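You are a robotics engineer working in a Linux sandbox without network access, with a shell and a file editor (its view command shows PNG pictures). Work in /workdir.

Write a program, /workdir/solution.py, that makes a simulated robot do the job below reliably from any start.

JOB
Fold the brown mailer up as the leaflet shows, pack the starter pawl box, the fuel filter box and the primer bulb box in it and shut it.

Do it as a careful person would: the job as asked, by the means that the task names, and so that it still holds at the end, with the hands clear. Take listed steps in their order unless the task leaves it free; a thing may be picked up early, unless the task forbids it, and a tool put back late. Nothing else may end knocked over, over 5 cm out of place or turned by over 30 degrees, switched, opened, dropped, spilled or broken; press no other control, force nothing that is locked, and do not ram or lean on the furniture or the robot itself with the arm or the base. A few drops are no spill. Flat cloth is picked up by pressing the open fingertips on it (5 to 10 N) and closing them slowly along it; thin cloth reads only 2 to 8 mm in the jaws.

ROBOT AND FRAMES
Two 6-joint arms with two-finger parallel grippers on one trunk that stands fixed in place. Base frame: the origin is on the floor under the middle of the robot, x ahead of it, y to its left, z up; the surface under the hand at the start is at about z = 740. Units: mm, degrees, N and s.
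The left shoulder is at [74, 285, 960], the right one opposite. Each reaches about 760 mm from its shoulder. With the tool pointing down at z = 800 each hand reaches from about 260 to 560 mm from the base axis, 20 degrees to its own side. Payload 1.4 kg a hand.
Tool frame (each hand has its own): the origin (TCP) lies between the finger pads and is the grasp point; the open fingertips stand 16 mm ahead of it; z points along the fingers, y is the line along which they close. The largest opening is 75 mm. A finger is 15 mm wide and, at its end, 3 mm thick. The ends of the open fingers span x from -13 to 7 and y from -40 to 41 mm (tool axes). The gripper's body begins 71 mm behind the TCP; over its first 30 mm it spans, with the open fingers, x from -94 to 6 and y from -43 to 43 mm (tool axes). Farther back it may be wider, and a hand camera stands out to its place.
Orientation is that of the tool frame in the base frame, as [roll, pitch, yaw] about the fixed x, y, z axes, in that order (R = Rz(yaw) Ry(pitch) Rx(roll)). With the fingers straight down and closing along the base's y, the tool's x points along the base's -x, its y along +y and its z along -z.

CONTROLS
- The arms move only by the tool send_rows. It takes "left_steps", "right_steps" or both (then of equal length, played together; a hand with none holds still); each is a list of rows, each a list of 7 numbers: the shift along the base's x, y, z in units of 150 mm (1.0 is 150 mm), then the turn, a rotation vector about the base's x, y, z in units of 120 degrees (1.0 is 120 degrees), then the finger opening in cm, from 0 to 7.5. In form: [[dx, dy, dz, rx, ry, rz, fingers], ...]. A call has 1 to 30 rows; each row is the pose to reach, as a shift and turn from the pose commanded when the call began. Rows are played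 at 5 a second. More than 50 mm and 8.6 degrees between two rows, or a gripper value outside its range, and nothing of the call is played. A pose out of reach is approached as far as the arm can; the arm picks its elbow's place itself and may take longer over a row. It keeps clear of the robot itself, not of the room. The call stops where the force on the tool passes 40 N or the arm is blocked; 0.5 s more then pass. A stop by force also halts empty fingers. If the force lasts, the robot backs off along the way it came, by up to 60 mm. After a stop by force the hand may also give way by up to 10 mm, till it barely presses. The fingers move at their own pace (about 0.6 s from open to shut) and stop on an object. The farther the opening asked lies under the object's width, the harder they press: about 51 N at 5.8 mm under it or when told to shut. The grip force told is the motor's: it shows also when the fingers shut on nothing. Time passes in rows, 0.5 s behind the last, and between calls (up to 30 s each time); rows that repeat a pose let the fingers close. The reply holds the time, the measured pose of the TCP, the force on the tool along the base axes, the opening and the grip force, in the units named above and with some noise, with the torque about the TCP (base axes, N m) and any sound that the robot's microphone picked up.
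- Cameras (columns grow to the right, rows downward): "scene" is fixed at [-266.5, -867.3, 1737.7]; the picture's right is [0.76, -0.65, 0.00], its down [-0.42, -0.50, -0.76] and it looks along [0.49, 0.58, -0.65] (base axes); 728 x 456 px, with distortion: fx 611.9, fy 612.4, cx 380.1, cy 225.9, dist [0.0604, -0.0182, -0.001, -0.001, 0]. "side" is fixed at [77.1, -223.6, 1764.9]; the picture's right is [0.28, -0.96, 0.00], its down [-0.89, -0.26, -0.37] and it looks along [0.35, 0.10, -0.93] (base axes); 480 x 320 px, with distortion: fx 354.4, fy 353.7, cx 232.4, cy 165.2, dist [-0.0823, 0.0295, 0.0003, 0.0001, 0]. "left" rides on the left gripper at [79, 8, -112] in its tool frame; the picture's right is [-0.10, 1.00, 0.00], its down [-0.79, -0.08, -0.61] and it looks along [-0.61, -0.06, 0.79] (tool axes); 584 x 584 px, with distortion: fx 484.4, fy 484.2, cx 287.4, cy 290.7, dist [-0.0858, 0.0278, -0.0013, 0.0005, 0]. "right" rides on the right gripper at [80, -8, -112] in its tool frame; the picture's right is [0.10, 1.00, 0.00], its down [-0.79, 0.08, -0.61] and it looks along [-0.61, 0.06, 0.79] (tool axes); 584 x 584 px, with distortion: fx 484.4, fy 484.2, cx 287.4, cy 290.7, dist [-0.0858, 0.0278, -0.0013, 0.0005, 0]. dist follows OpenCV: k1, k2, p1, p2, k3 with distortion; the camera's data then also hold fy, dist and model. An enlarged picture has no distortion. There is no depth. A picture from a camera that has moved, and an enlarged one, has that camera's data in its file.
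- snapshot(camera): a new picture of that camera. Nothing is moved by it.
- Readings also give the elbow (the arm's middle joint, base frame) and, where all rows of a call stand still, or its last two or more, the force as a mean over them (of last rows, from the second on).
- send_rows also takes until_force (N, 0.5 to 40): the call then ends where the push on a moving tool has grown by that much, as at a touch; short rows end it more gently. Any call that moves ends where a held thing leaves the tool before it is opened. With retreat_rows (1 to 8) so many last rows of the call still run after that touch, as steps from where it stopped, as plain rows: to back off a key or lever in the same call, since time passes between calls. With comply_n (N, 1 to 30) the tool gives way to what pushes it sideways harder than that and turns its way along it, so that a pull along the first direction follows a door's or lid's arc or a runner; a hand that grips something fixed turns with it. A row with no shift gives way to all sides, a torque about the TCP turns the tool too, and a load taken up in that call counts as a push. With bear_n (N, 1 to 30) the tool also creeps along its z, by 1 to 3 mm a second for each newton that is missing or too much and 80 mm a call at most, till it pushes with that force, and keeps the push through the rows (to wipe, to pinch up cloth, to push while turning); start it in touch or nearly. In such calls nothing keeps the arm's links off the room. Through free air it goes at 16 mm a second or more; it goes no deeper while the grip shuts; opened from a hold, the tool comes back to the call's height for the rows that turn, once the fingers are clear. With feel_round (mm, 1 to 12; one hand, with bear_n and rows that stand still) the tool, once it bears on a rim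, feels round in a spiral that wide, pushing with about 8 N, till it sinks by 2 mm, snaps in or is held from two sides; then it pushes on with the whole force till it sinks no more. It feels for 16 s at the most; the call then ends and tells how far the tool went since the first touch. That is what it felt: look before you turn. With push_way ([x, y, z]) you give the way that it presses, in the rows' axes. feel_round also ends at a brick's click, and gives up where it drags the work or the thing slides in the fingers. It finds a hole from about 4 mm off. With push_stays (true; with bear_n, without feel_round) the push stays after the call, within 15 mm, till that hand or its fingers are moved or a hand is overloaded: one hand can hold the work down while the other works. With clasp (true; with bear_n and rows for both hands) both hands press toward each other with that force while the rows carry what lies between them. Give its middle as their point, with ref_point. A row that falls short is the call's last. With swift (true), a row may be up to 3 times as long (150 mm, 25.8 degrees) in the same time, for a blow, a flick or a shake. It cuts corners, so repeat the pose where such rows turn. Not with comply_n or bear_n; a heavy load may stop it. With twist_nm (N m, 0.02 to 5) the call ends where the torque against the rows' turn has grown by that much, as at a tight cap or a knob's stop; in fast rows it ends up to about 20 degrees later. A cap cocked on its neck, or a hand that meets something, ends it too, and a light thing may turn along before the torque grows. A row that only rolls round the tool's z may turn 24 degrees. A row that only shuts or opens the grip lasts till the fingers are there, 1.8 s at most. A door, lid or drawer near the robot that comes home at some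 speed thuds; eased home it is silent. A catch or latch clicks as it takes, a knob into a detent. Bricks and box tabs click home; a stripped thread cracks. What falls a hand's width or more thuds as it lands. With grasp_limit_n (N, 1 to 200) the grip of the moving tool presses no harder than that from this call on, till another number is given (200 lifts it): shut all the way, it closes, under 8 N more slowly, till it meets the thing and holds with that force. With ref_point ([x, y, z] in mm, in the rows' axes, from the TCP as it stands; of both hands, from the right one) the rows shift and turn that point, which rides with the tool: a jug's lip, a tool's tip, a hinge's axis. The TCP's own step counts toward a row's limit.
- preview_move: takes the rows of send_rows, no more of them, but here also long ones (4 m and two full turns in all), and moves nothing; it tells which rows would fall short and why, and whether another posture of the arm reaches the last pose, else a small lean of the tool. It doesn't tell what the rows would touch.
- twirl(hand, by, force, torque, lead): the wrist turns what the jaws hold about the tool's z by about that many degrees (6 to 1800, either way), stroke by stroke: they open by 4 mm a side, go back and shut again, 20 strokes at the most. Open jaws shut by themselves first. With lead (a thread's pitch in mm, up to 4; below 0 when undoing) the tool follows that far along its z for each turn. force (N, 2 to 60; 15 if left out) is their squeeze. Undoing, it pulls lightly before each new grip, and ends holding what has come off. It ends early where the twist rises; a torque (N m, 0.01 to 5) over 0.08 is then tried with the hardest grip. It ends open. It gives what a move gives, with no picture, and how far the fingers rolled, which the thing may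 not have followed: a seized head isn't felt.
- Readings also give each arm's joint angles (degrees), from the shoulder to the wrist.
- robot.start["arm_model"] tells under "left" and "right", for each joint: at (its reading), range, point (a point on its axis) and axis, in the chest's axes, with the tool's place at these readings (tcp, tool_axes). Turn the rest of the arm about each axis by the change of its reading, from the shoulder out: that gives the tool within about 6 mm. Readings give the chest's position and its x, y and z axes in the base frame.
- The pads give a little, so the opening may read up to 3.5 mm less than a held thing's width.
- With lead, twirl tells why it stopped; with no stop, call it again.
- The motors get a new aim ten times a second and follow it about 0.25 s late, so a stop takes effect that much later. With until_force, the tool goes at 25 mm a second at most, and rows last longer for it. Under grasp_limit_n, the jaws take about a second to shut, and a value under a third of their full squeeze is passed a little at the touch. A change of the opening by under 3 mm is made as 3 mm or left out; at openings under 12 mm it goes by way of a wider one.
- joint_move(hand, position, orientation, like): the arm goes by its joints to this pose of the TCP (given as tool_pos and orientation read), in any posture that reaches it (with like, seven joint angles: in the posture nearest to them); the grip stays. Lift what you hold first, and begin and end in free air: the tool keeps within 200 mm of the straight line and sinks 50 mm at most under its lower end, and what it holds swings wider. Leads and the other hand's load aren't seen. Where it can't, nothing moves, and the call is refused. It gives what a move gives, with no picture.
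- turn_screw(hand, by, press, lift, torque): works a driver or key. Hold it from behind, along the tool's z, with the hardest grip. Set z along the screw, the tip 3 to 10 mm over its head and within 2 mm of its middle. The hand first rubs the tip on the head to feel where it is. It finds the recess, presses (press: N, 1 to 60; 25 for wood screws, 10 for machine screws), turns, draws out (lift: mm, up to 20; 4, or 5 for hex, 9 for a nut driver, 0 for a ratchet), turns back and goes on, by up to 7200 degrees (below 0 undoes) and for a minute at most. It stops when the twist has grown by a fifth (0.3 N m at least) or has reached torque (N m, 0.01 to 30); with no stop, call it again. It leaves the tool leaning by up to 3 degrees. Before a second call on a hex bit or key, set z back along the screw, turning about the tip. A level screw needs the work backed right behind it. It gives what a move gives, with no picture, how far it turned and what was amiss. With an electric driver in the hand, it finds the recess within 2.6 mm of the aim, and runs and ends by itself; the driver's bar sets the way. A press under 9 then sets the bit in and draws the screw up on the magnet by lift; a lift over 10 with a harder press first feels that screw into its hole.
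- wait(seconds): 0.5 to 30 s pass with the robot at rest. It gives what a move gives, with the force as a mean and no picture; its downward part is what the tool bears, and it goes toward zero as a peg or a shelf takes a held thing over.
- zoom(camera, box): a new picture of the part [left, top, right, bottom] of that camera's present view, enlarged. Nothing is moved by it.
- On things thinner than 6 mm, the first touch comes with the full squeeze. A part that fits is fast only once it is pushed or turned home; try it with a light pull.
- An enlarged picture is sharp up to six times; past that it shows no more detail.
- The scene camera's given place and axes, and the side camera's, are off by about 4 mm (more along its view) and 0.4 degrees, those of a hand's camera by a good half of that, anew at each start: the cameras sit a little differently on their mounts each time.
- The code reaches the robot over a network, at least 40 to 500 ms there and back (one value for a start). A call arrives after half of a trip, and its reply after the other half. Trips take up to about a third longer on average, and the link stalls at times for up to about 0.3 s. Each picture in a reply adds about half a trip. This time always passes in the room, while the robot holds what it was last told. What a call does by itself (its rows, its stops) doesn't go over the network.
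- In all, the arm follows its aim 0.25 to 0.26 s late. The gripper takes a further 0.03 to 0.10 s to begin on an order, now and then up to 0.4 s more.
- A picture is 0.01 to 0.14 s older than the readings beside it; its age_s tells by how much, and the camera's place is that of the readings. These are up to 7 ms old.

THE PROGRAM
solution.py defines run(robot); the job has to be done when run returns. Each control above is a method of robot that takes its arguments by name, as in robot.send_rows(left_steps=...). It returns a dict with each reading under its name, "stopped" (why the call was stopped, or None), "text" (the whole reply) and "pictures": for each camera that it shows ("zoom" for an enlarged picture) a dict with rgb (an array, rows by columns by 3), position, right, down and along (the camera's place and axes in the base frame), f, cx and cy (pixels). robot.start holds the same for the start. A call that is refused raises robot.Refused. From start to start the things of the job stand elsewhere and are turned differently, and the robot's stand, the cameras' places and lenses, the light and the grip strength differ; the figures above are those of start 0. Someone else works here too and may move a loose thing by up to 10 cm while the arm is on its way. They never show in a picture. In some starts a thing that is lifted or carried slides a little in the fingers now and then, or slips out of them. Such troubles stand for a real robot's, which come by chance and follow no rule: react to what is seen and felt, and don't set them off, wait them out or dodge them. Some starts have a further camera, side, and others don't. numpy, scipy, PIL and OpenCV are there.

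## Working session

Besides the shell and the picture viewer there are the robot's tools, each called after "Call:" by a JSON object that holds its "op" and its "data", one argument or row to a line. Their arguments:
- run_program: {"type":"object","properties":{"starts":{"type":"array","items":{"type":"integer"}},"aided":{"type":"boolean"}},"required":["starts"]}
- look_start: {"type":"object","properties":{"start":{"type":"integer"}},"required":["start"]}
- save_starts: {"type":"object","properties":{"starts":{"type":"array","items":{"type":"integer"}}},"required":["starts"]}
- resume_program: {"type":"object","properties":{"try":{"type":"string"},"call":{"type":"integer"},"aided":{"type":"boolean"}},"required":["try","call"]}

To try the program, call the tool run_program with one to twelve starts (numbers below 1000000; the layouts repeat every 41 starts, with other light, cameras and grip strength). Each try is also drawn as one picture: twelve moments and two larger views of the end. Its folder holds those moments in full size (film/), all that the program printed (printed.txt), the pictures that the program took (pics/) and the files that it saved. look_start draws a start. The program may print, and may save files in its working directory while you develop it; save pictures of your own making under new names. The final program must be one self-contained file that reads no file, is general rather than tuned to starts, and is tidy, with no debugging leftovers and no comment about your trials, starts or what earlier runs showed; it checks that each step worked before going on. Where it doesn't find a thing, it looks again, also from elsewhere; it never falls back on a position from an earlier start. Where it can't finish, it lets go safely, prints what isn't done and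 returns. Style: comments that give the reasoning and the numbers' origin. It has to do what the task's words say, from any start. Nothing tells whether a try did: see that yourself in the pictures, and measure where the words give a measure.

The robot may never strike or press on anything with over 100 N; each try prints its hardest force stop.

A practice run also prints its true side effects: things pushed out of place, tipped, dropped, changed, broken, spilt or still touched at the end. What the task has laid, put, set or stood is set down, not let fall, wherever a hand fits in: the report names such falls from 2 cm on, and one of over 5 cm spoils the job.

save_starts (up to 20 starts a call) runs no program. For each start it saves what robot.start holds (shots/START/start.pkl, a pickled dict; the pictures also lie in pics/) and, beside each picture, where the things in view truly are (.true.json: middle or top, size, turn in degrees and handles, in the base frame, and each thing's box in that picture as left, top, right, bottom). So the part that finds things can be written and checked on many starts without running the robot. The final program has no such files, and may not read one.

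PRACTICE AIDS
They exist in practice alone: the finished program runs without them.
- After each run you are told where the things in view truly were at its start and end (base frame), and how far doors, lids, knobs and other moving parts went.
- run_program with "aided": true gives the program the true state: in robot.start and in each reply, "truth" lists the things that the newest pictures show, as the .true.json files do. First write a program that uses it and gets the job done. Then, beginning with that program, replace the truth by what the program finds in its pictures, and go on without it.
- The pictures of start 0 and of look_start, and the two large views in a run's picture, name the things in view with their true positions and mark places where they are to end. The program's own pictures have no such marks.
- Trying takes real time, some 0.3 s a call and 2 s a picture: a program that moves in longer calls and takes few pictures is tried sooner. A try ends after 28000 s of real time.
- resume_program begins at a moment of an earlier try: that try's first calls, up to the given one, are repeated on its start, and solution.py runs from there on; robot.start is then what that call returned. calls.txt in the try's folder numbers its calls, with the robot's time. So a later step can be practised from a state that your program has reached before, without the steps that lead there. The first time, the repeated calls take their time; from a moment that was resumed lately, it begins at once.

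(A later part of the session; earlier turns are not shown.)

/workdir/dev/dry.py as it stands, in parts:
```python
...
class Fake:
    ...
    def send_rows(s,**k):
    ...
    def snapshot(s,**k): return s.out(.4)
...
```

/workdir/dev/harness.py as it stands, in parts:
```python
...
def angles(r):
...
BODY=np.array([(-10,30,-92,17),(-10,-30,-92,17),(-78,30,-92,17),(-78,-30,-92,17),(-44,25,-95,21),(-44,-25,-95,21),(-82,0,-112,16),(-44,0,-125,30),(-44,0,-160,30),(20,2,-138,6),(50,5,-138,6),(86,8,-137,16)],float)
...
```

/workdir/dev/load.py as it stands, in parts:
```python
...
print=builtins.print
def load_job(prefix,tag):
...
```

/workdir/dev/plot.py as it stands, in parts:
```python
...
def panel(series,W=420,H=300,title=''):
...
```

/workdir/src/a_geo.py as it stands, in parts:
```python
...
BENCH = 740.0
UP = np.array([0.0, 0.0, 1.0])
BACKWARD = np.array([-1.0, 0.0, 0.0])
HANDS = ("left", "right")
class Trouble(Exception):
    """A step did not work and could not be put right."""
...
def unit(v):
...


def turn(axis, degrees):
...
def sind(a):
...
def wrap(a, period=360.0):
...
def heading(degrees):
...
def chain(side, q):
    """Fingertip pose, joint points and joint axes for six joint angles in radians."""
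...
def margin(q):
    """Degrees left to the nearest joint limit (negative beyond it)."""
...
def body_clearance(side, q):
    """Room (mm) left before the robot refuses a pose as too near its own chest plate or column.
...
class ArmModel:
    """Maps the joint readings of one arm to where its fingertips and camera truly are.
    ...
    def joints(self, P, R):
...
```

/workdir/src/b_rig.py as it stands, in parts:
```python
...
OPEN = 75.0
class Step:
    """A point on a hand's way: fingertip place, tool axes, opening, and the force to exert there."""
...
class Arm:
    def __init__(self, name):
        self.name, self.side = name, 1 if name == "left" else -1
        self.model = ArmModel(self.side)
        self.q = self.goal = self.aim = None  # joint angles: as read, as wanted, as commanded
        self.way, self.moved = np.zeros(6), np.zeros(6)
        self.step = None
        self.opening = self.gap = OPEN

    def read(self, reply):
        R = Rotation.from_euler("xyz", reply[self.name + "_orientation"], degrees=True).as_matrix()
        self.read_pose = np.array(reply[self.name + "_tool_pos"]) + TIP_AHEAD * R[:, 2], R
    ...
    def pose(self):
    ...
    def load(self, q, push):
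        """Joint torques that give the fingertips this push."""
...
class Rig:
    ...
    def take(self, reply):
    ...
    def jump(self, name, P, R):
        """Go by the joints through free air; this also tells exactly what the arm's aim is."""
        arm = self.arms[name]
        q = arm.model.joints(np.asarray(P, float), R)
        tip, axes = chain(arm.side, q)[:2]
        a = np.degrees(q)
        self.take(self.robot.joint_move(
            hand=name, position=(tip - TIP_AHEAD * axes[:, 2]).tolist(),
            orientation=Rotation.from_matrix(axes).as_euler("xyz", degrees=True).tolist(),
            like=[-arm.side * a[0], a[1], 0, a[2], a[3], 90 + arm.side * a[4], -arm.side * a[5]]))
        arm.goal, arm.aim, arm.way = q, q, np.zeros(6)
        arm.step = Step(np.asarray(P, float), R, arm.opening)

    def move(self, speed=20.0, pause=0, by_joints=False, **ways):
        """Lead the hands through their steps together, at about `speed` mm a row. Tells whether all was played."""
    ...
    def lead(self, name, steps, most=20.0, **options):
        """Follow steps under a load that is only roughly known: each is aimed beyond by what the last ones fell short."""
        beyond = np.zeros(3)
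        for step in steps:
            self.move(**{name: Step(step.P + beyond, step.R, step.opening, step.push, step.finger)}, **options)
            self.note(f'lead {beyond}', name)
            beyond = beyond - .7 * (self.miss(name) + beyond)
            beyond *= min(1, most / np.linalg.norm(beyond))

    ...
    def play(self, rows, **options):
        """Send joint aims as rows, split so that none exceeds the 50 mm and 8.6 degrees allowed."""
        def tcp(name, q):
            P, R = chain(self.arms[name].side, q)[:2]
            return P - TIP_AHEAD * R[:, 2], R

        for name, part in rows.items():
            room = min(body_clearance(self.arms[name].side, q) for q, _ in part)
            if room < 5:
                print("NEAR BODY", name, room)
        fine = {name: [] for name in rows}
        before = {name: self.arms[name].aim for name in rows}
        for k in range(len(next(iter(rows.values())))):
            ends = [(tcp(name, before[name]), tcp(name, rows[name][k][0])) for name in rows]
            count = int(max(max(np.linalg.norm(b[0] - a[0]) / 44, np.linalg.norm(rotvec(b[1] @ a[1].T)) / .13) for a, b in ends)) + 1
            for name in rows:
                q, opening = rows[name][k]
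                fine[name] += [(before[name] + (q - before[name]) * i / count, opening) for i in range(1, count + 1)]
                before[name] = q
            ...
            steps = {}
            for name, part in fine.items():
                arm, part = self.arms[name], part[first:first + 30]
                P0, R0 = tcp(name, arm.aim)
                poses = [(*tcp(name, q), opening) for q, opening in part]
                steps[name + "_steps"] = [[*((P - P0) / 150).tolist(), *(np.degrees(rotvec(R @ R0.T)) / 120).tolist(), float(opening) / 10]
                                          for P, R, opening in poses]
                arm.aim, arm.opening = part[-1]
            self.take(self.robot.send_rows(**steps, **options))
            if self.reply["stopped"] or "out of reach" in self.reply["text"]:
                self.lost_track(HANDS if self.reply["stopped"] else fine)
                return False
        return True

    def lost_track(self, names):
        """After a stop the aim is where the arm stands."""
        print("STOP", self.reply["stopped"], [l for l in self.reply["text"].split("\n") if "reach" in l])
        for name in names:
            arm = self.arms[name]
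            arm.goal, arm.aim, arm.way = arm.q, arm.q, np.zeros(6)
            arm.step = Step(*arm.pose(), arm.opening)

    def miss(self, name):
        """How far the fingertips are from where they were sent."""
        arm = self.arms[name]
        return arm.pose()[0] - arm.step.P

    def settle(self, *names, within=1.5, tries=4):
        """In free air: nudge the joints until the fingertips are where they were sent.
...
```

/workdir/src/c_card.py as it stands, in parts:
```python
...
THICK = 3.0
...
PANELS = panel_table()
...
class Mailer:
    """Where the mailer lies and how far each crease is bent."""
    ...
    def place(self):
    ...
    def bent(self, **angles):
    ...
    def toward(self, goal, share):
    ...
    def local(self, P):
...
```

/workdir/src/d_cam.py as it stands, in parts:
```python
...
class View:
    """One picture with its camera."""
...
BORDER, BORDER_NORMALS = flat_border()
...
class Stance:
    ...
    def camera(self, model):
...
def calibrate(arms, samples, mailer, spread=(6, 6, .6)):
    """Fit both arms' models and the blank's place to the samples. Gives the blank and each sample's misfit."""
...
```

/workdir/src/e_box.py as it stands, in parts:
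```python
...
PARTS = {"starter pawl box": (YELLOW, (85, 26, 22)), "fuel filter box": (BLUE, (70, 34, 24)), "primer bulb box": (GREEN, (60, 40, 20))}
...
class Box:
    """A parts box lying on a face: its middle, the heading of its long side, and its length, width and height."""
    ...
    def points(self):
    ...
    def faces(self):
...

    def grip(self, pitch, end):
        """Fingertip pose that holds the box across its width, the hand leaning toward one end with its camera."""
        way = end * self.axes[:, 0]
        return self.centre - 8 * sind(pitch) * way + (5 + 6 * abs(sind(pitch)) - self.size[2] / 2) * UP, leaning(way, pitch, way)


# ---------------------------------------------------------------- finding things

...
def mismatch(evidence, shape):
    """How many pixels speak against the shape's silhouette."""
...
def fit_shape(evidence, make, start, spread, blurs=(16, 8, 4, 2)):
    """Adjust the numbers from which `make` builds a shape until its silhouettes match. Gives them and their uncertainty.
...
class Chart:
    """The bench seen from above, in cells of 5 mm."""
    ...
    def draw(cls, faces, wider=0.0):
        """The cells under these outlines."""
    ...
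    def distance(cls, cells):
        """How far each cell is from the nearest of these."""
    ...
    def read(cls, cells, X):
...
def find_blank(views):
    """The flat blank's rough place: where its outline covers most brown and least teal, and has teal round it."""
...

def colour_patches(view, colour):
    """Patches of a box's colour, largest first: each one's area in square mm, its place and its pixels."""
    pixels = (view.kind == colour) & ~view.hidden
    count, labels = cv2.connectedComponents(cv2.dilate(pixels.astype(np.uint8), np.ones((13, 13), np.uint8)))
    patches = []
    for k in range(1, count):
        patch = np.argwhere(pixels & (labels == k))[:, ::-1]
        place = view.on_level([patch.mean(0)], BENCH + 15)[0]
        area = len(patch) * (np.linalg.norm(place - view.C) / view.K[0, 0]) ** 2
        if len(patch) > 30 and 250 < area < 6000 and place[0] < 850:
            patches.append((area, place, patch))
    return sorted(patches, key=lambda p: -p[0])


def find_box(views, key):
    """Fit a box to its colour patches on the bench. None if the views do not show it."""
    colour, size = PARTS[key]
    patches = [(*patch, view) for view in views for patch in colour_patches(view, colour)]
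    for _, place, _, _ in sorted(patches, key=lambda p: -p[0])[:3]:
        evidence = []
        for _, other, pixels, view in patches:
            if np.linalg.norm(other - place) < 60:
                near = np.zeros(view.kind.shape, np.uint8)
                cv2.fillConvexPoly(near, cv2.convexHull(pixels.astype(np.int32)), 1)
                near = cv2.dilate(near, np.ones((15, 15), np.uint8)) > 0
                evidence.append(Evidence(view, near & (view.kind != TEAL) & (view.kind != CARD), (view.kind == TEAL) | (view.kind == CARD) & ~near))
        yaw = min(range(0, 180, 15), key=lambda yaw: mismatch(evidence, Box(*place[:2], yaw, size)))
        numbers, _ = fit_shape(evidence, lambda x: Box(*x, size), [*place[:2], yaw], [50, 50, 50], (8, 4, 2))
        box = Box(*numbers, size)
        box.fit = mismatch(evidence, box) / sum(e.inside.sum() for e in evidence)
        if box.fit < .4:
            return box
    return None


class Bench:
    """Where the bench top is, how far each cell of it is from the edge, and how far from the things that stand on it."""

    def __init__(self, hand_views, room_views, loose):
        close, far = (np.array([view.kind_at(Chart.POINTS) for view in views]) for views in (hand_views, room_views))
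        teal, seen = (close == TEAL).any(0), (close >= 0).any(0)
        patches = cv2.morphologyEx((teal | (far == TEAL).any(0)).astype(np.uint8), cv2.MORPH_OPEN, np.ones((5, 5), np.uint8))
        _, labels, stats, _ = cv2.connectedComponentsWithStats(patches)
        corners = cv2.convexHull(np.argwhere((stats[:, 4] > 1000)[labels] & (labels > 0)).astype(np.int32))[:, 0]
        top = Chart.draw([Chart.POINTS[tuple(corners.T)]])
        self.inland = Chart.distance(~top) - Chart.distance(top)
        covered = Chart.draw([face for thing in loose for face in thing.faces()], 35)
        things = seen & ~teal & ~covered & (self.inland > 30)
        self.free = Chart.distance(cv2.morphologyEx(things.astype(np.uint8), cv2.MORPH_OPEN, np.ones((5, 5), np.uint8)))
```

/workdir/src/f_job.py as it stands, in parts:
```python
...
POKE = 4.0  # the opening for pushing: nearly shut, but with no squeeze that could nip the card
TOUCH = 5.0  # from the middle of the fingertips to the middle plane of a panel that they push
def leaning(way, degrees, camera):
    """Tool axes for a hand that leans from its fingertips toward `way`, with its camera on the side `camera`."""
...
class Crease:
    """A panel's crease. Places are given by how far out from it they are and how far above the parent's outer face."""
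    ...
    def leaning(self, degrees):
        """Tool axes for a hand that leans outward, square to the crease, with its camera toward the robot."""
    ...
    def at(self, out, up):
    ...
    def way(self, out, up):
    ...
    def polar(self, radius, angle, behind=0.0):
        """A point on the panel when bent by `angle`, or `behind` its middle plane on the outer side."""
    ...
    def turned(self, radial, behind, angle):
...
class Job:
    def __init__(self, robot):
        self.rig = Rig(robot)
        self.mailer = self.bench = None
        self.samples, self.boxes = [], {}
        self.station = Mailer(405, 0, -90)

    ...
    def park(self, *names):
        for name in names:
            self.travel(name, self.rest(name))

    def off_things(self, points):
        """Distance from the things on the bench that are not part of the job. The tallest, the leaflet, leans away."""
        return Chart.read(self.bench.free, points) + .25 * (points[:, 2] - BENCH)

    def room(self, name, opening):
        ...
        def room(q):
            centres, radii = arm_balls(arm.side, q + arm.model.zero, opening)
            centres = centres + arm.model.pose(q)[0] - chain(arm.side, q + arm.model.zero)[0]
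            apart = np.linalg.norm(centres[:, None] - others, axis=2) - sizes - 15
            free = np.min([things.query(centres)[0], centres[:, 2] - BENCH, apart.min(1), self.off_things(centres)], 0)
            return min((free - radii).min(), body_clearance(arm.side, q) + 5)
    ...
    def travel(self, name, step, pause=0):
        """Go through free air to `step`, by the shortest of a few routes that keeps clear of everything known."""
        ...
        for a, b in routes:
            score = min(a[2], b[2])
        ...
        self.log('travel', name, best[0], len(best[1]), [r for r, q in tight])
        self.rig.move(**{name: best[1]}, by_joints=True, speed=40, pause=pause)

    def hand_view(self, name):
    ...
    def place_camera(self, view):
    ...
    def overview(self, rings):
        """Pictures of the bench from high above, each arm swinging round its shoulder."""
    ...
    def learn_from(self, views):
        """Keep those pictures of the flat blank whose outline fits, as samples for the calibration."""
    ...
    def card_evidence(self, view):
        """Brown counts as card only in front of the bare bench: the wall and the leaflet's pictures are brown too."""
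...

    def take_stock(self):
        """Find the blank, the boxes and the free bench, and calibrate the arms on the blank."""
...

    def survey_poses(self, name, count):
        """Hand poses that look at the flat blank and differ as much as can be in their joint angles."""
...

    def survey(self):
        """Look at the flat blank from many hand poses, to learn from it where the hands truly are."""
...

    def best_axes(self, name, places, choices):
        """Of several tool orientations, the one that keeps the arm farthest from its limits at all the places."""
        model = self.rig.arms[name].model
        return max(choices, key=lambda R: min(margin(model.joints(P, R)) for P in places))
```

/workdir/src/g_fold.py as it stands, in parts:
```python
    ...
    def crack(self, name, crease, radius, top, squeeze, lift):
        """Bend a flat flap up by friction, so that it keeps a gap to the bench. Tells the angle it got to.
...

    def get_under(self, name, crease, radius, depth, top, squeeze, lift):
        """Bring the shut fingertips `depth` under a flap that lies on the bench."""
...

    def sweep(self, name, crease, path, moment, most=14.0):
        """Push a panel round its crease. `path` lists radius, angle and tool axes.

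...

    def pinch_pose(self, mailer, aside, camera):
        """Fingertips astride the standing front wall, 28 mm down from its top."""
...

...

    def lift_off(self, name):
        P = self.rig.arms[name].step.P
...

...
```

```bash
cd /workdir; cat > /tmp/t.py <<'E'
exec(open('/workdir/dev/load.py').read())
j=load_job('082_start41','stock')
for a in j.rig.arms.values(): a.model=ArmModel(a.side)
def ease(name,poses):
    arm=j.rig.arms[name]; out=[]
    for P,R in poses:
        q=arm.model.joints(P,R); mg=margin(q)
        out.append(mg if mg<=0 else min(mg,body_clearance(arm.side,q)-5))
    return out
def we(m,fa=28,ba=50):
    F,B=HANDS if m.way(0,-1)[1]>0 else HANDS[::-1]; far=np.sign(m.way(1,0)[0])
    c,b=Crease(m,'front',fa*far),Crease(m,'back',ba*far); c2,b2=Crease(m,'front',20*far),Crease(m,'back',20*far)
    hold=turn(c.out*np.sign(c.out[1]),10)@leaning(-c.out,45,BACKWARD)
    return ease(F,[(c.at(40,0),c.leaning(4)),(c.at(5,30),c.leaning(4)),(c.at(87,50),c.leaning(52)),(c.at(48,2),c.leaning(52)),(c.polar(48,122),c.leaning(68)),(c2.polar(48,150),c2.leaning(70)),(c.at(-36,5),c.leaning(15)),(c.at(-36,95),c.leaning(15))])+ease(B,[(c.at(-72,5),hold),(c.at(-72,95),hold),(b.at(206,0),b.leaning(4)),(b.polar(195,35),b.leaning(4)),(b.at(253,50),b.leaning(52)),(b.polar(195,60),b.leaning(52)),(b.polar(140,85),b.leaning(52)),(b.polar(48,135),b.leaning(70)),(b2.polar(48,150),b2.leaning(70))])
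print(np.round(we(Mailer(376,-56,164))))
for yaw in (135,150,165,180,195,210):
    print('yaw',yaw, '  y=',list(range(-120,121,30)))
    for x in range(300,461,20):
        print(x,*[f'{min(r):4.0f}/{int(np.argmin(r)):<2d}' for y in range(-120,121,30) for r in [we(Mailer(x,y,yaw))]])
E
python3 /tmp/t.py
```

```text
[32. 24. 32. 35. 20. 19. 32. 18. 45. 45. 54. 36. 31. 36. 39. 26. 29.]
yaw 135   y= [-120, -90, -60, -30, 0, 30, 60, 90, 120]
300  -90/0   -90/2   -90/2   -90/2   -90/2   -90/2   -90/2   -90/2   -90/2 
320  -90/0   -90/2   -90/2   -90/2   -90/2   -90/2   -90/2  -110/12  -90/2 
340  -90/0   -90/0   -90/2   -90/2   -90/2   -90/2   -90/2   -90/2   -90/2 
360  -90/0   -90/0   -90/0   -90/2   -90/2   -90/2   -90/2   -90/2   -90/2 
380  -90/0   -90/0   -90/0   -90/0   -90/2   -90/2   -90/2   -90/2   -90/2 
400  -90/0   -90/0   -90/0   -90/0   -90/0   -90/2   -90/2   -90/2   -90/2 
420  -90/0   -90/0   -90/0   -90/0   -90/0   -90/0   -90/2   -90/2   -90/2 
440  -90/0   -90/0   -90/0   -90/0   -90/0   -90/0   -90/0   -90/0   -90/2 
460  -90/0   -90/0   -90/0   -90/0   -90/0   -90/0   -90/0   -90/0   -90/0 
yaw 150   y= [-120, -90, -60, -30, 0, 30, 60, 90, 120]
300  -19/16  -14/10  -32/12  -37/12  -36/12  -36/12  -36/12  -14/10  -90/12
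320  -90/7   -15/12  -22/12  -22/12  -23/12  -23/12  -23/12  -11/10  -11/10
340  -90/0   -90/7   -22/12  -23/12  -23/12  -23/12  -24/12  -24/12  -15/2 
360  -90/0   -90/1   -90/2   -90/2   -90/2   -90/2   -90/2   -90/2   -90/2 
380  -90/0   -90/0   -90/1   -90/2   -90/2   -90/2   -90/2   -90/2   -90/2 
400  -90/0   -90/0   -90/0   -90/1   -90/2   -90/2   -90/2   -90/2   -90/2 
420  -90/0   -90/0   -90/0   -90/0   -90/1   -90/2   -90/2   -90/2   -90/2 
440  -90/0   -90/0   -90/0   -90/0   -90/0   -90/0   -90/2   -90/2   -90/2 
460  -90/0   -90/0   -90/0   -90/0   -90/0   -90/0   -90/0   -90/0   -90/2 
yaw 165   y= [-120, -90, -60, -30, 0, 30, 60, 90, 120]
300   10/16   10/16    4/12  -14/12  -17/12  -18/12  -18/12  -18/12  -18/12
320   17/12   22/15   14/12   -1/12   -3/12   -3/12   -3/12   -3/12   -3/12
340   10/7    22/5    20/5    16/12   14/12   14/12   14/12   14/12   12/2 
360  -90/1    16/7    20/5    18/5    17/5    17/5    18/5    13/2     8/2 
380  -90/1   -90/7    17/7    18/5    17/5    17/5    14/2     8/2     3/2 
400  -90/0   -90/1   -90/7    16/7    17/5    13/2     8/2     2/2    -5/2 
420  -90/0   -90/0   -90/1   -90/7    10/2     5/2    -2/2   -90/2   -90/2 
440  -90/0   -90/0   -90/0   -90/0   -90/2   -90/2   -90/2   -90/2   -90/2 
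460  -90/0   -90/0   -90/0   -90/0   -90/0   -90/1   -90/2   -90/2   -90/2 
yaw 180   y= [-120, -90, -60, -30, 0, 30, 60, 90, 120]
300    1/12    7/12   13/12   19/12   24/15   23/5    20/5    18/5    18/5 
320   -2/12    5/12   11/12   17/12   23/15   22/5    19/5    18/5    18/5 
340   -6/12    2/12    8/12   15/12   21/12   22/5    19/5    18/5    18/5 
360  -12/12   -2/12    5/12   12/12   19/12   21/5    19/5    18/5    18/5 
380  -90/12   -7/12    1/12    9/12   16/12   21/5    19/5    18/5    18/5 
400  -90/1   -90/12   -4/12    5/12   12/12   19/12   19/5    18/5    18/5 
420  -90/1   -90/1   -90/12   -1/12    8/12   15/12   18/11   16/11   13/11
440  -90/0   -90/1   -90/1   -90/12    1/12   10/12   12/11    9/11    4/11
460  -90/0   -90/0   -90/1   -90/1   -90/12    1/12    3/11  -90/11  -90/8 
yaw 195   y= [-120, -90, -60, -30, 0, 30, 60, 90, 120]
300  -90/12  -90/12  -14/12   -6/12   -2/2    -2/2    -2/2    -2/2    -2/2 
320  -90/12  -90/12  -90/12  -15/12   -6/12    0/12    6/12   12/12   15/2 
340  -90/12  -90/12  -90/12  -90/12  -90/12   -9/12   -1/12    5/12   11/12
360  -90/12  -90/12  -90/12  -90/12  -90/12  -90/12  -90/12   -8/12    1/12
380  -90/12  -90/12  -90/12  -90/12  -90/12  -90/12  -90/12  -90/12  -90/11
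400  -90/12  -90/12  -90/12  -90/12  -90/12  -90/12  -90/11  -90/9   -90/8 
420  -90/12  -90/12  -90/12  -90/11  -90/11  -90/9   -90/8   -90/8   -90/8 
440  -90/1   -90/9   -90/8   -90/8   -90/8   -90/8   -90/8   -90/8   -90/8 
460  -90/1   -90/1   -90/8   -90/8   -90/8   -90/8   -90/8   -90/8   -90/8 
yaw 210   y= [-120, -90, -60, -30, 0, 30, 60, 90, 120]
300  -90/12  -90/12  -90/12  -90/12  -90/12  -90/12  -90/12  -90/12  -90/12
320  -90/12  -90/12  -90/12  -90/12  -90/12  -90/12  -90/12  -90/11  -90/11
340  -90/12  -90/12  -90/12  -90/12  -90/12  -90/12  -90/11  -90/9   -90/8 
360  -90/12  -90/12  -90/12  -90/12  -90/11  -90/10  -90/8   -90/8   -90/8 
380  -90/10  -90/10  -90/10  -90/10  -90/8   -90/8   -90/8   -90/8   -90/8 
400  -90/8   -90/8   -90/8   -90/8   -90/8   -90/8   -90/8   -90/8   -90/8 
420  -90/8   -90/8   -90/8   -90/8   -90/8   -90/8   -90/8   -90/8   -90/8 
440  -90/8   -90/8   -90/8   -90/8   -90/8   -90/8   -90/8   -90/8   -90/8 
460  -90/8   -90/8   -90/8   -90/8   -90/8   -90/8   -90/8   -90/8   -90/8 
```

```bash
cd /workdir; df -h . | tail -1; du -sh runs shots; cp -r src bak/src_082
python3 - <<'E'
import re
def sub(f,a,b,n=1):
    s=open(f).read(); assert s.count(a)>=1,(f,a); open(f,'w').write(s.replace(a,b) if n==0 else s.replace(a,b,n))
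# --- rig: stops raise, resync flag
sub('src/b_rig.py','''        self.opening = self.gap = OPEN
''','''        self.opening = self.gap = OPEN
        self.adrift = False  # after a stop, the aim is known only roughly
        self.holding = None
''')
sub('src/b_rig.py','''        arm.goal, arm.aim, arm.way = q, q, np.zeros(6)
        arm.step = Step(np.asarray(P, float), R, arm.opening)''','''        arm.goal, arm.aim, arm.way, arm.adrift = q, q, np.zeros(6), False
        arm.step = Step(np.asarray(P, float), R, arm.opening)''')
sub('src/b_rig.py','''            self.take(self.robot.send_rows(**steps, **options))
            if self.reply["stopped"] or "out of reach" in self.reply["text"]:
                self.lost_track(HANDS if self.reply["stopped"] else fine)
                return False
        return True

    def lost_track(self, names):
        """After a stop the aim is where the arm stands."""
        print("STOP", self.reply["stopped"], [l for l in self.reply["text"].split("\\n") if "reach" in l])
        for name in names:
            arm = self.arms[name]
            arm.goal, arm.aim, arm.way = arm.q, arm.q, np.zeros(6)
            arm.step = Step(*arm.pose(), arm.opening)
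''','''            try:
                self.take(self.robot.send_rows(**steps, **options))
            except self.robot.Refused as refusal:
                self.lose_track()
                raise Trouble(f"a move was refused: {refusal}")
            stopped = self.reply["stopped"] or ("out of reach" if "out of reach" in self.reply["text"] else None)
            if stopped:
                self.lose_track()
                if "left the tool" in stopped:
                    return False
                raise Trouble(f"a move was stopped: {stopped}")
        return True

    def lose_track(self):
        """After a stop each arm's aim is about where it stands."""
        for arm in self.arms.values():
            arm.goal, arm.aim, arm.way, arm.adrift = arm.q, arm.q, np.zeros(6), True
            arm.step = Step(*arm.pose(), arm.opening)
''')
sub('src/b_rig.py','''        for name, part in rows.items():
            room = min(body_clearance(self.arms[name].side, q) for q, _ in part)
            if room < 5:
                print("NEAR BODY", name, room)
''','')
sub('src/b_rig.py','''            self.note(f'lead {beyond}', name)
''','''            self.note(f'lead {beyond}', name)
''')
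sub('src/f_job.py','''        for name in names:
            self.travel(name, self.rest(name))
''','''        for name in names:
            rest = self.rest(name)
            self.travel(name, rest)
            if self.rig.arms[name].adrift:
                self.rig.jump(name, rest.P + 5 * UP, rest.R)
''')
sub('src/f_job.py','''            centres = centres + arm.model.pose(q)[0] - chain(arm.side, q + arm.model.zero)[0]
''','''            tip = arm.model.pose(q)[0]
            centres = centres + tip - chain(arm.side, q + arm.model.zero)[0]
            if arm.holding:
                centres, radii = np.vstack([centres, tip + 22 * UP]), np.r_[radii, 45]
''')
sub('src/f_job.py','''        self.rig.move(**{name: best[1]}, by_joints=True, speed=40, pause=pause)''','''        return self.rig.move(**{name: best[1]}, by_joints=True, speed=40, pause=pause)''')
s=open('src/f_job.py').read()
a=s.index('    def take_stock(self):'); b=s.index('    def survey_poses(')
s=s[:a]+'''    def look_round(self):
        views = self.overview([(60, 220, 240, 0), (45, 290, 330, 22), (-12, 290, 330, 22), (10, 220, 240, 0), (-35, 220, 240, 0)])
        self.rig.move(**{name: self.rest(name) for name in HANDS}, by_joints=True, speed=40, pause=2)
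        return views + [self.hand_view(name) for name in HANDS]

    def take_stock(self):
        """Find the blank, the boxes and the free bench, and calibrate the arms on the blank."""
        views = self.look_round()
        scene = View(self.rig.robot.snapshot(camera="scene")["pictures"]["scene"])
        blank = find_blank([scene]) or find_blank(views + [scene])
        if blank is None:
            raise Trouble("the flat mailer was not found")
        self.mailer, self.samples = blank, []
        self.learn_from(views)
        for last in (False, True):
            self.fit_arms(6 if last else 1)
            for view in views:
                self.place_camera(view)
            self.boxes = {key: box for key in PARTS for box in [find_box(views, key)] if box}
            self.bench = Bench(views, [scene], [self.mailer, *self.boxes.values()])
            if not last:
                self.survey()
        for key in PARTS.keys() - self.boxes.keys():
            self.seek_box(key)

    def fit_arms(self, least):
        """Calibrate, leaving out pictures whose outline was matched falsely; true ones miss by 1 to 3 spreads."""
        for _ in range(3):
            if min(sum(s.stance.name == name for s in self.samples) for name in HANDS) < least:
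                break
            self.mailer, misfit = calibrate(self.rig.arms, self.samples, self.mailer, (10, 10, 2))
            self.log('calibrated', self.mailer.place(), len(misfit), misfit.max())
            if misfit.max() < 6:
                return
            self.samples = [s for s, e in zip(self.samples, misfit) if e < max(6, misfit.max() / 5)]
        raise Trouble("the arms could not be calibrated on the blank")

'''+s[b:]
s=s.replace('''    def best_axes(self, name, places, choices):
        """Of several tool orientations, the one that keeps the arm farthest from its limits at all the places."""
        model = self.rig.arms[name].model
        return max(choices, key=lambda R: min(margin(model.joints(P, R)) for P in places))
''','''    def ease(self, name, poses):
        """How easily an arm takes these poses: the least of its joints' margins (degrees) and of its room from the body (mm)."""
        arm, least = self.rig.arms[name], 90.0
        for P, R in poses:
            q = arm.model.joints(P, R)
            if margin(q) <= 0:
                return margin(q)
            least = min(least, margin(q), body_clearance(arm.side, q) - 5)
        return least

    def observe(self, *flaps, hands=HANDS):
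        """Look at the mailer with the parked hands, and fit its place and the angles of the named flaps."""
        evidence = [self.card_evidence(self.hand_view(name)) for name in hands]
        self.mailer = fit_mailer(evidence, self.mailer, flaps)
        return self.mailer.angles
''')
s=s.replace("self.station = Mailer(405, 0, -90)","self.station = self.stage = Mailer(405, 0, -90)")
open('src/f_job.py','w').write(s)

sub('src/e_box.py','''def colour_patches(view, colour):''','''# Flaps that move together, and the angles at which they may be found at rest.
POSTURES = {("front",): [0, 20, 40, 60, 80],
            ("back", "lid"): [(0, 0), (0, 8), (20, 5), (45, 0), (65, 0), (85, 0), (88, 25), (88, 50), (90, 70), (90, 90)],
            ("tuck",): [0, 30, 60, 90],
            **{(flap + tag,): [0, 30, 60, 88] for flap in ("frontear", "backear", "wing") for tag in "RL"},
            **{("outer" + tag, "top" + tag, "inner" + tag): [0, (20, 0, 0), (45, 0, 0), (50, 25, 25), (50, 52, 57), (65, 70, 65), 90] for tag in "RL"}}


def fit_mailer(evidence, mailer, flaps):
    """The mailer's place and the named flaps' angles as the pictures show them, searched from what was expected."""
    area = sum(e.inside.sum() for e in evidence)

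    def misfit(m):
        return mismatch(evidence, m) / max(area, 1)

    def refine(m):
        for blurs in ((32, 16, 8), (8,)):
            m = Mailer(*fit_shape(evidence, lambda x: Mailer(*x, m.angles), m.place(), [40, 40, 15], blurs)[0], m.angles)
            for group, postures in POSTURES.items():
                if group[0] in flaps:
                    m = min([m] + [m.bent(**dict(zip(group, np.broadcast_to(p, len(group))))) for p in postures], key=misfit)

        def make(x):
            return Mailer(*x[:3], m.angles | dict(zip(flaps, x[3:])))

        return make(fit_shape(evidence, make, [*m.place(), *(m.angles[f] for f in flaps)], [20, 20, 10] + [10] * len(flaps), (8, 4, 2))[0])

    found = refine(mailer)
    if misfit(found) > .08:
        shifts = np.mgrid[-120:121:40, -120:121:40, -30:31:15].reshape(3, -1).T
        found = min(found, refine(min((Mailer(*(mailer.place() + s), mailer.angles) for s in shifts), key=misfit)), key=misfit)
    found.fit = misfit(found)
    if misfit(found) > .25:
        raise Trouble("the mailer was not recognised")
    return found


def colour_patches(view, colour):''')

s=open('src/e_box.py').read()
a=s.index('    def grip(self, pitch, end):'); b=s.index('# ---------------------------------------------------------------- finding things')
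s=s[:a]+'''    def grip(self, pitch, end, roll=0):
        """Fingertip pose that holds the box across its width, the hand leaning toward one end with its camera.

        A hand that also leans across the box, by `roll`, reaches farther, but holds with its very tips.
        """
        way = end * self.axes[:, 0]
        height = 5 + 6 * abs(sind(pitch)) + abs(sind(roll)) * (self.size[1] / 2 + 4)
        return self.centre - 8 * sind(pitch) * way + (height - self.size[2] / 2) * UP, turn(way, roll) @ leaning(way, pitch, way)


'''+s[b:]
a=s.index("        yaw = min(range(0, 180, 15)"); b=s.index('class Bench:')
s=s[:a]+'''        for sides in ((0, 1, 2), (0, 2, 1), (1, 2, 0)):  # as it was laid out, or tumbled on its side or end
            lying = np.take(size, sides)
            yaw = min(range(0, 180, 15), key=lambda yaw: mismatch(evidence, Box(*place[:2], yaw, lying)))
            box = Box(*fit_shape(evidence, lambda x: Box(*x, lying), [*place[:2], yaw], [50, 50, 50], (8, 4, 2))[0], lying)
            box.fit = mismatch(evidence, box) / sum(e.inside.sum() for e in evidence)
            fits.append((box.fit + (.1 if sides[1] != 1 else 0), box))
        if min(fit for fit, _ in fits) < .4:
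            return min(fits, key=lambda f: f[0])[1]
    return None


'''+s[b:]
s=s.replace("        evidence = []\n        for _, other","        evidence, fits = [], []\n        for _, other")
open('src/e_box.py','w').write(s)
E
cat > src/fa_plan.py <<'E'

    # ------------------------------------------------------------ where the work is done

    def route(self, start, goal):
        """Stages for sliding the mailer to `goal`, bowed aside where something is in the way, and by how much room is still short."""
        low = start.points()
        low = start.local(low[low[:, 2] < BENCH + 70][::5])
        ends = [m.at(0, 46) for m in (start, goal)]  # the flat blank fits a circle of 250 mm round this point
        count = int(max(3, abs(wrap(goal.yaw - start.yaw)) / 6, np.linalg.norm(ends[1] - ends[0]) / 20))
        best = np.inf, None
        for size, way in [(0, 0)] + [(size, way) for size in (30, 60, 100) for way in range(0, 360, 45)]:
            if size / 10 > best[0]:
                break
            stages, short = [], 0
            for f in np.linspace(0, 1, count + 1):
                yaw = start.toward(goal, f).yaw
                middle = (1 - f) * ends[0] + f * ends[1] + size * np.sin(np.pi * f) * heading(way)
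                m = Mailer(*(middle - 46 * heading(yaw + 90))[:2], yaw, start.angles)
                room = Chart.read(self.bench.free, m.at(0, 0) + low @ m.axes.T).min()
                short = max(short, min(30, 150 * f) - room, 70 - Chart.read(self.bench.inland, middle))
                stages.append(m)
            best = min(best, (short + size / 10, stages), key=lambda b: b[0])
        return best[1], best[0]

    def plan(self):
        """Choose where the walls are raised and where the mailer is finished, and mark the bench that this needs.

        The fingers must stand upright on the bench to lift a flap's edge, and reach no farther than x = 450 that way.
        So the front and back walls are raised with the blank lying across, each on one hand's side, and the rest is done
        with its front toward the robot.
        """
        def zone(m, u, front, back):
            return np.array([m.at(-u, front), m.at(u, front), m.at(u, back), m.at(-u, back)])

        def overhang(points):
            return max(0, 20 - Chart.read(self.bench.inland, np.array(points)).min())

        def station_cost(m):
            crowded = max(0, 30 - self.bench.free[Chart.draw([zone(m, 330, -130, 130)])].min())
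            return (abs(m.x - 405) + abs(m.y) / 2 + 3 * abs(m.yaw + 90)
                    + 5 * (overhang([m.at(u, v) for u, v in ((-250, 0), (250, 0), (-98, -45), (98, -45))]) + crowded))

        def stage_cost(m):
            crowded = max(0, 30 - self.bench.free[Chart.draw([zone(m, 90, -220, 390)])].min())
            short = self.route(self.mailer, m)[1] + self.route(m.bent(front=84, back=78), self.station)[1]
            return (abs(m.x - 370) / 2 + abs(abs(m.y) - 30) / 2 + abs(wrap(m.yaw - self.mailer.yaw))
                    + 5 * (overhang([m.at(u, v) for u in (-60, 60) for v in (-140, 305)]) + crowded + short))

        self.station = min((Mailer(x, y, yaw) for x in (395, 405, 420) for y in range(-60, 61, 20) for yaw in range(-102, -77, 4)), key=station_cost)
        self.stage = min((Mailer(x, s * y, 90 + 83 * s) for s in (1, -1) for x in (345, 370, 395) for y in (0, 30, 60)), key=stage_cost)
        slides = self.route(self.mailer, self.stage)[0] + self.route(self.stage.bent(front=84, back=78), self.station)[0]
        self.needed = Chart.distance(Chart.draw([face for m in slides for face in m.faces()]
                                                + [zone(self.stage, 130, -250, 420), zone(self.station, 290, -140, 130)]))
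        self.log('plan', self.station.place(), station_cost(self.station), self.stage.place(), stage_cost(self.stage))

    # ------------------------------------------------------------ sliding the flat blank

    def drag(self, stages):
        """Press both hands on the flat blank and slide it through the stages, as far as one hold allows.

        The fingertips grip the card better than the card grips the bench.
        """
        rig = self.rig
        spots = np.mgrid[-200:201:25, -100:275:25].reshape(2, -1).T
        on_card = [any(cv2.pointPolygonTest(np.float32(panel[3]), tuple(map(float, p)), False) >= 0 for panel in PANELS.values()) for p in spots]
        spots = spots[on_card & (cKDTree(BORDER).query(spots)[0] > 18)]
        tracks = np.array([[m.at(u, v, THICK) for m in stages] for u, v in spots])
        axes = {name: leaning([-.5, arm.side, 0], 18, BACKWARD) for name, arm in rig.arms.items()}
        left, right = (np.array([[self.ease(name, [(P, axes[name]), (P + 40 * UP, axes[name])]) > 10 for P in track] for track in tracks])
                       & (Chart.read(self.bench.inland, tracks) > 15) for name in HANDS)
        apart = tracks[:, None] - tracks
        counts = np.cumprod(left[:, None] & right & (apart[..., 1] > 150), axis=2).sum(2)
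        off_middle = np.linalg.norm((tracks[:, None] + tracks).mean(2) / 2 - [370, 0, BENCH], axis=2)
        merit = 1000 * counts - abs(np.linalg.norm(apart[:, :, 0], axis=2) - 250) - off_middle
        pair = np.unravel_index(merit.argmax(), merit.shape)
        count = counts[pair]
        if count < 2:
            raise Trouble("the blank is out of reach")
        ways = {name: tracks[k, :count] for name, k in zip(HANDS, pair)}
        for name in HANDS:
            self.travel(name, Step(ways[name][0] + 40 * UP, axes[name], POKE))
        rig.move(**{name: [Step(way[0]), Step(way[0], push=-7 * UP)] for name, way in ways.items()}, speed=12, pause=1)
        self.note(f'drag {spots[list(pair)].tolist()} {count}/{len(stages)}', *HANDS)
        rig.move(**{name: [Step(b, push=3.5 * unit(b - a + 1e-3) - 7 * UP) for a, b in zip(way, way[1:])] for name, way in ways.items()}, speed=12, pause=1)
        self.note('dragged', *HANDS)
        self.mailer = stages[count - 1]
        rig.move(**{name: [Step(way[-1]), Step(way[-1] + 50 * UP)] for name, way in ways.items()})

    def lay_across(self):
        for _ in range(6):
            m = self.mailer
            if np.hypot(m.x - self.stage.x, m.y - self.stage.y) < 30 and self.wall_ease(m) > 12:
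                return
            self.clear_boxes()
            self.drag(self.route(m, self.stage)[0])
            self.park(*HANDS)
            self.observe()
        raise Trouble("the blank did not follow the fingers")
E
python3 - <<'E'
s=open('/workdir/src/g_fold.py').read()
a=s.index('    def get_under('); b=s.index('    def sweep(')
s=s[:a]+'''    def get_under(self, name, crease, radius, depth, top, squeeze, lift, flat):
        """Bring the shut fingertips `depth` under a flap; if it lies `flat` on the bench, bend it up first."""
        rig = self.rig
        for attempt in range(4):
            if (flat or attempt) and self.crack(name, crease, radius, top, squeeze, lift) < top - 6 and attempt % 2 == 0:
                continue
            self.travel(name, Step(crease.at(radius + 24, 50), crease.leaning(52), 0))
            rig.move(**{name: Step(crease.at(radius + 17, 12))})
            rig.move(**{name: Step(crease.at(radius + 15, 2), push=-1.5 * UP)}, speed=10)
            self.note('down', name)
            height = (rig.arms[name].pose()[0] - crease.origin) @ UP + .5
            rig.move(**{name: [Step(crease.at(radius + 13, height)), Step(crease.at(radius - depth, height), push=crease.way(-2, 0))]}, speed=10)
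            self.note('under', name)
            if rig.miss(name) @ crease.out < depth - 3:
                return
            rig.move(**{name: [Step(crease.at(radius + 15, 3)), Step(crease.at(radius + 20, 40))]})
        raise Trouble("a flap could not be lifted off the bench")

'''+s[b:]
a=s.index('    def pinch_pose('); b=s.index('    def lift_off(')
s=s[:a]+'''    # ------------------------------------------------------------ the front and back walls

    def wall_creases(self, m, front=28, back=50):
        """For the blank lying across: the hand on the front wall's side, the other, and the two walls' creases.

        They are taken a little aside, away from the robot; that also misses the front wall's thumb notch.
        """
        far = np.sign(m.way(1, 0)[0])
        return (*(HANDS if m.way(0, -1)[1] > 0 else HANDS[::-1]), Crease(m, "front", front * far), Crease(m, "back", back * far))

    def behind_front(self, crease):
        """The pose that holds the floor down while the front wall is raised, leaning out of the wall's way."""
        return crease.at(-72, 5), turn(crease.out * np.sign(crease.out[1]), 10) @ leaning(-crease.out, 45, BACKWARD)

    def wall_ease(self, m):
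        near, far, c, b = self.wall_creases(m)
        return min(self.ease(near, [(c.at(5, 30), c.leaning(4)), (c.at(87, 50), c.leaning(52)), (c.polar(48, 150), c.leaning(70)), (c.at(-36, 95), c.leaning(15))]),
                   self.ease(far, [self.behind_front(c), (b.polar(195, 35), b.leaning(4)), (b.at(253, 50), b.leaning(52)), (b.polar(48, 150), b.leaning(70))]))

    def easing_off(self, crease, angle):
        """The steps that let an overbent wall come back."""
        return [Step(crease.polar(48, a, TOUCH), push=crease.turned(0, -f, a))
                for a, f in ((145, 5), (120, 3), (95, 1), (70, 0)) if a < angle] + [Step(crease.at(110, 60))]

    def raise_front(self):
        rig, m = self.rig, self.mailer
        near, far, c, _ = self.wall_creases(m)
        self.hold(far, *self.behind_front(c), c.way(5.5, -20))
        self.get_under(near, c, 63, 15, 26, 14.5, 6, m.angles["front"] < 14)
        rig.move(**{near: Step(c.polar(48, 18, TOUCH), push=c.turned(-4, -4, 18))}, speed=10)
        self.sweep(near, c, [(48, a, c.leaning(np.interp(a, [60, 130], [52, 70]))) for a in (35, 50, 68, 86, 104, 122, 134)], 220)
        rig.move(**{near: self.easing_off(c, 134)}, speed=14)
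        rig.move(**{far: [Step(c.at(-72, 5)), Step(c.at(-76, 55)), Step(c.at(-150, 100))]})
        m.angles["front"] = 62

    def raise_back(self):
        """Lift the lid by its far edge, then slide down it to the back wall, which the lid alone would not bend far enough."""
        rig, m = self.rig, self.mailer
        near, far, c, b = self.wall_creases(m)
        self.hold(near, c.at(-36, 5), c.leaning(15), c.way(-2, -18))
        self.get_under(far, b, 229, 26, 26, 6, 2, m.angles["back"] < 8)
        path = (203, 8), (203, 18), (203, 30), (200, 45), (195, 60), (180, 75), (140, 85), (100, 90), (70, 95), (48, 100), (48, 112), (48, 124), (48, 135)
        self.sweep(far, b, [(r, a, b.leaning(np.interp(a, [90, 130], [52, 70]))) for r, a in path], 200)
        rig.move(**{far: self.easing_off(b, 135)}, speed=14)
        self.lift_off(near)
        m.angles.update(back=65, lid=-3)

    def squeeze_walls(self):
        """Overbend both walls against each other, so that they stay nearly upright and the mailer stays put."""
        rig, m = self.rig, self.mailer
        near, far, c, b = self.wall_creases(m, 20, 20)
        creases = {near: c, far: b}
        for name, crease in creases.items():
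            self.travel(name, Step(crease.at(90, 45), crease.leaning(55), 0))
        rig.move(**{name: Step(crease.polar(48, 42, 12)) for name, crease in creases.items()})
        for angle, force in ((70, 1), (85, 2), (100, 3), (115, 4), (130, 5), (142, 8), (150, 13)):
            rig.move(**{name: Step(k.polar(48, angle, TOUCH), k.leaning(np.interp(angle, [70, 130], [55, 70])), push=k.turned(0, -force, angle))
                        for name, k in creases.items()}, speed=12)
        self.note('squeezed', *HANDS)
        rig.move(**{name: self.easing_off(crease, 150) for name, crease in creases.items()}, speed=14)
        m.angles.update(front=84, back=78)

    def pinch_pose(self, mailer, aside, camera):
        """Fingertips astride the standing front wall, 28 mm down from its top."""
        crease = Crease(mailer, "front", aside)
        angle = mailer.angles["front"]
        return crease.polar(35, angle), leaning(crease.out, 90 - angle, camera * crease.along)

    def carry(self, stages):
        """Take the mailer by its front wall and slide it through the stages, as far as one hold allows."""
        rig = self.rig

        def merit(choice):
            name, eases = choice[0], []
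            for stage in stages:
                P, R = self.pinch_pose(stage, *choice[1:])
                ease = self.ease(name, [(P, R), (P + 60 * UP, R)])
                if ease < 6 or stage.way(0, -1)[1] * rig.arms[name].side < -.75:
                    break
                eases.append(ease)
            return len(eases), min(eases, default=0)

        choice = max(((name, aside, camera) for name in HANDS for aside in (-45, 45) for camera in (-1, 1)), key=merit)
        name, count = choice[0], merit(choice)[0]
        if count < 2:
            raise Trouble("the front wall is out of reach")
        poses = [self.pinch_pose(stage, *choice[1:]) for stage in stages[:count]]
        P, R = poses[0]
        self.travel(name, Step(P + 50 * UP, R, 40))
        rig.move(**{name: Step(P)})
        rig.settle(name)
        rig.move(**{name: Step(opening=0)}, grasp_limit_n=25, pause=4)
        self.note(f'pinched {choice} {count}/{len(stages)}', name)
        rig.move(**{name: [Step(P + 3 * UP, R) for P, R in poses]}, speed=18)
        rig.settle(name)
        self.note('carried', name)
        self.mailer = stages[count - 1]
        rig.move(**{name: Step(opening=30)}, pause=1)
        rig.move(**{name: Step(poses[-1][0] + 60 * UP)})
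        self.park(name)

'''+s[b:]
open('/workdir/src/g_fold.py','w').write(s)
E
```

```text
/dev/vda        252G  3.5G   78G   5% /
1.8G	runs
196M	shots
```

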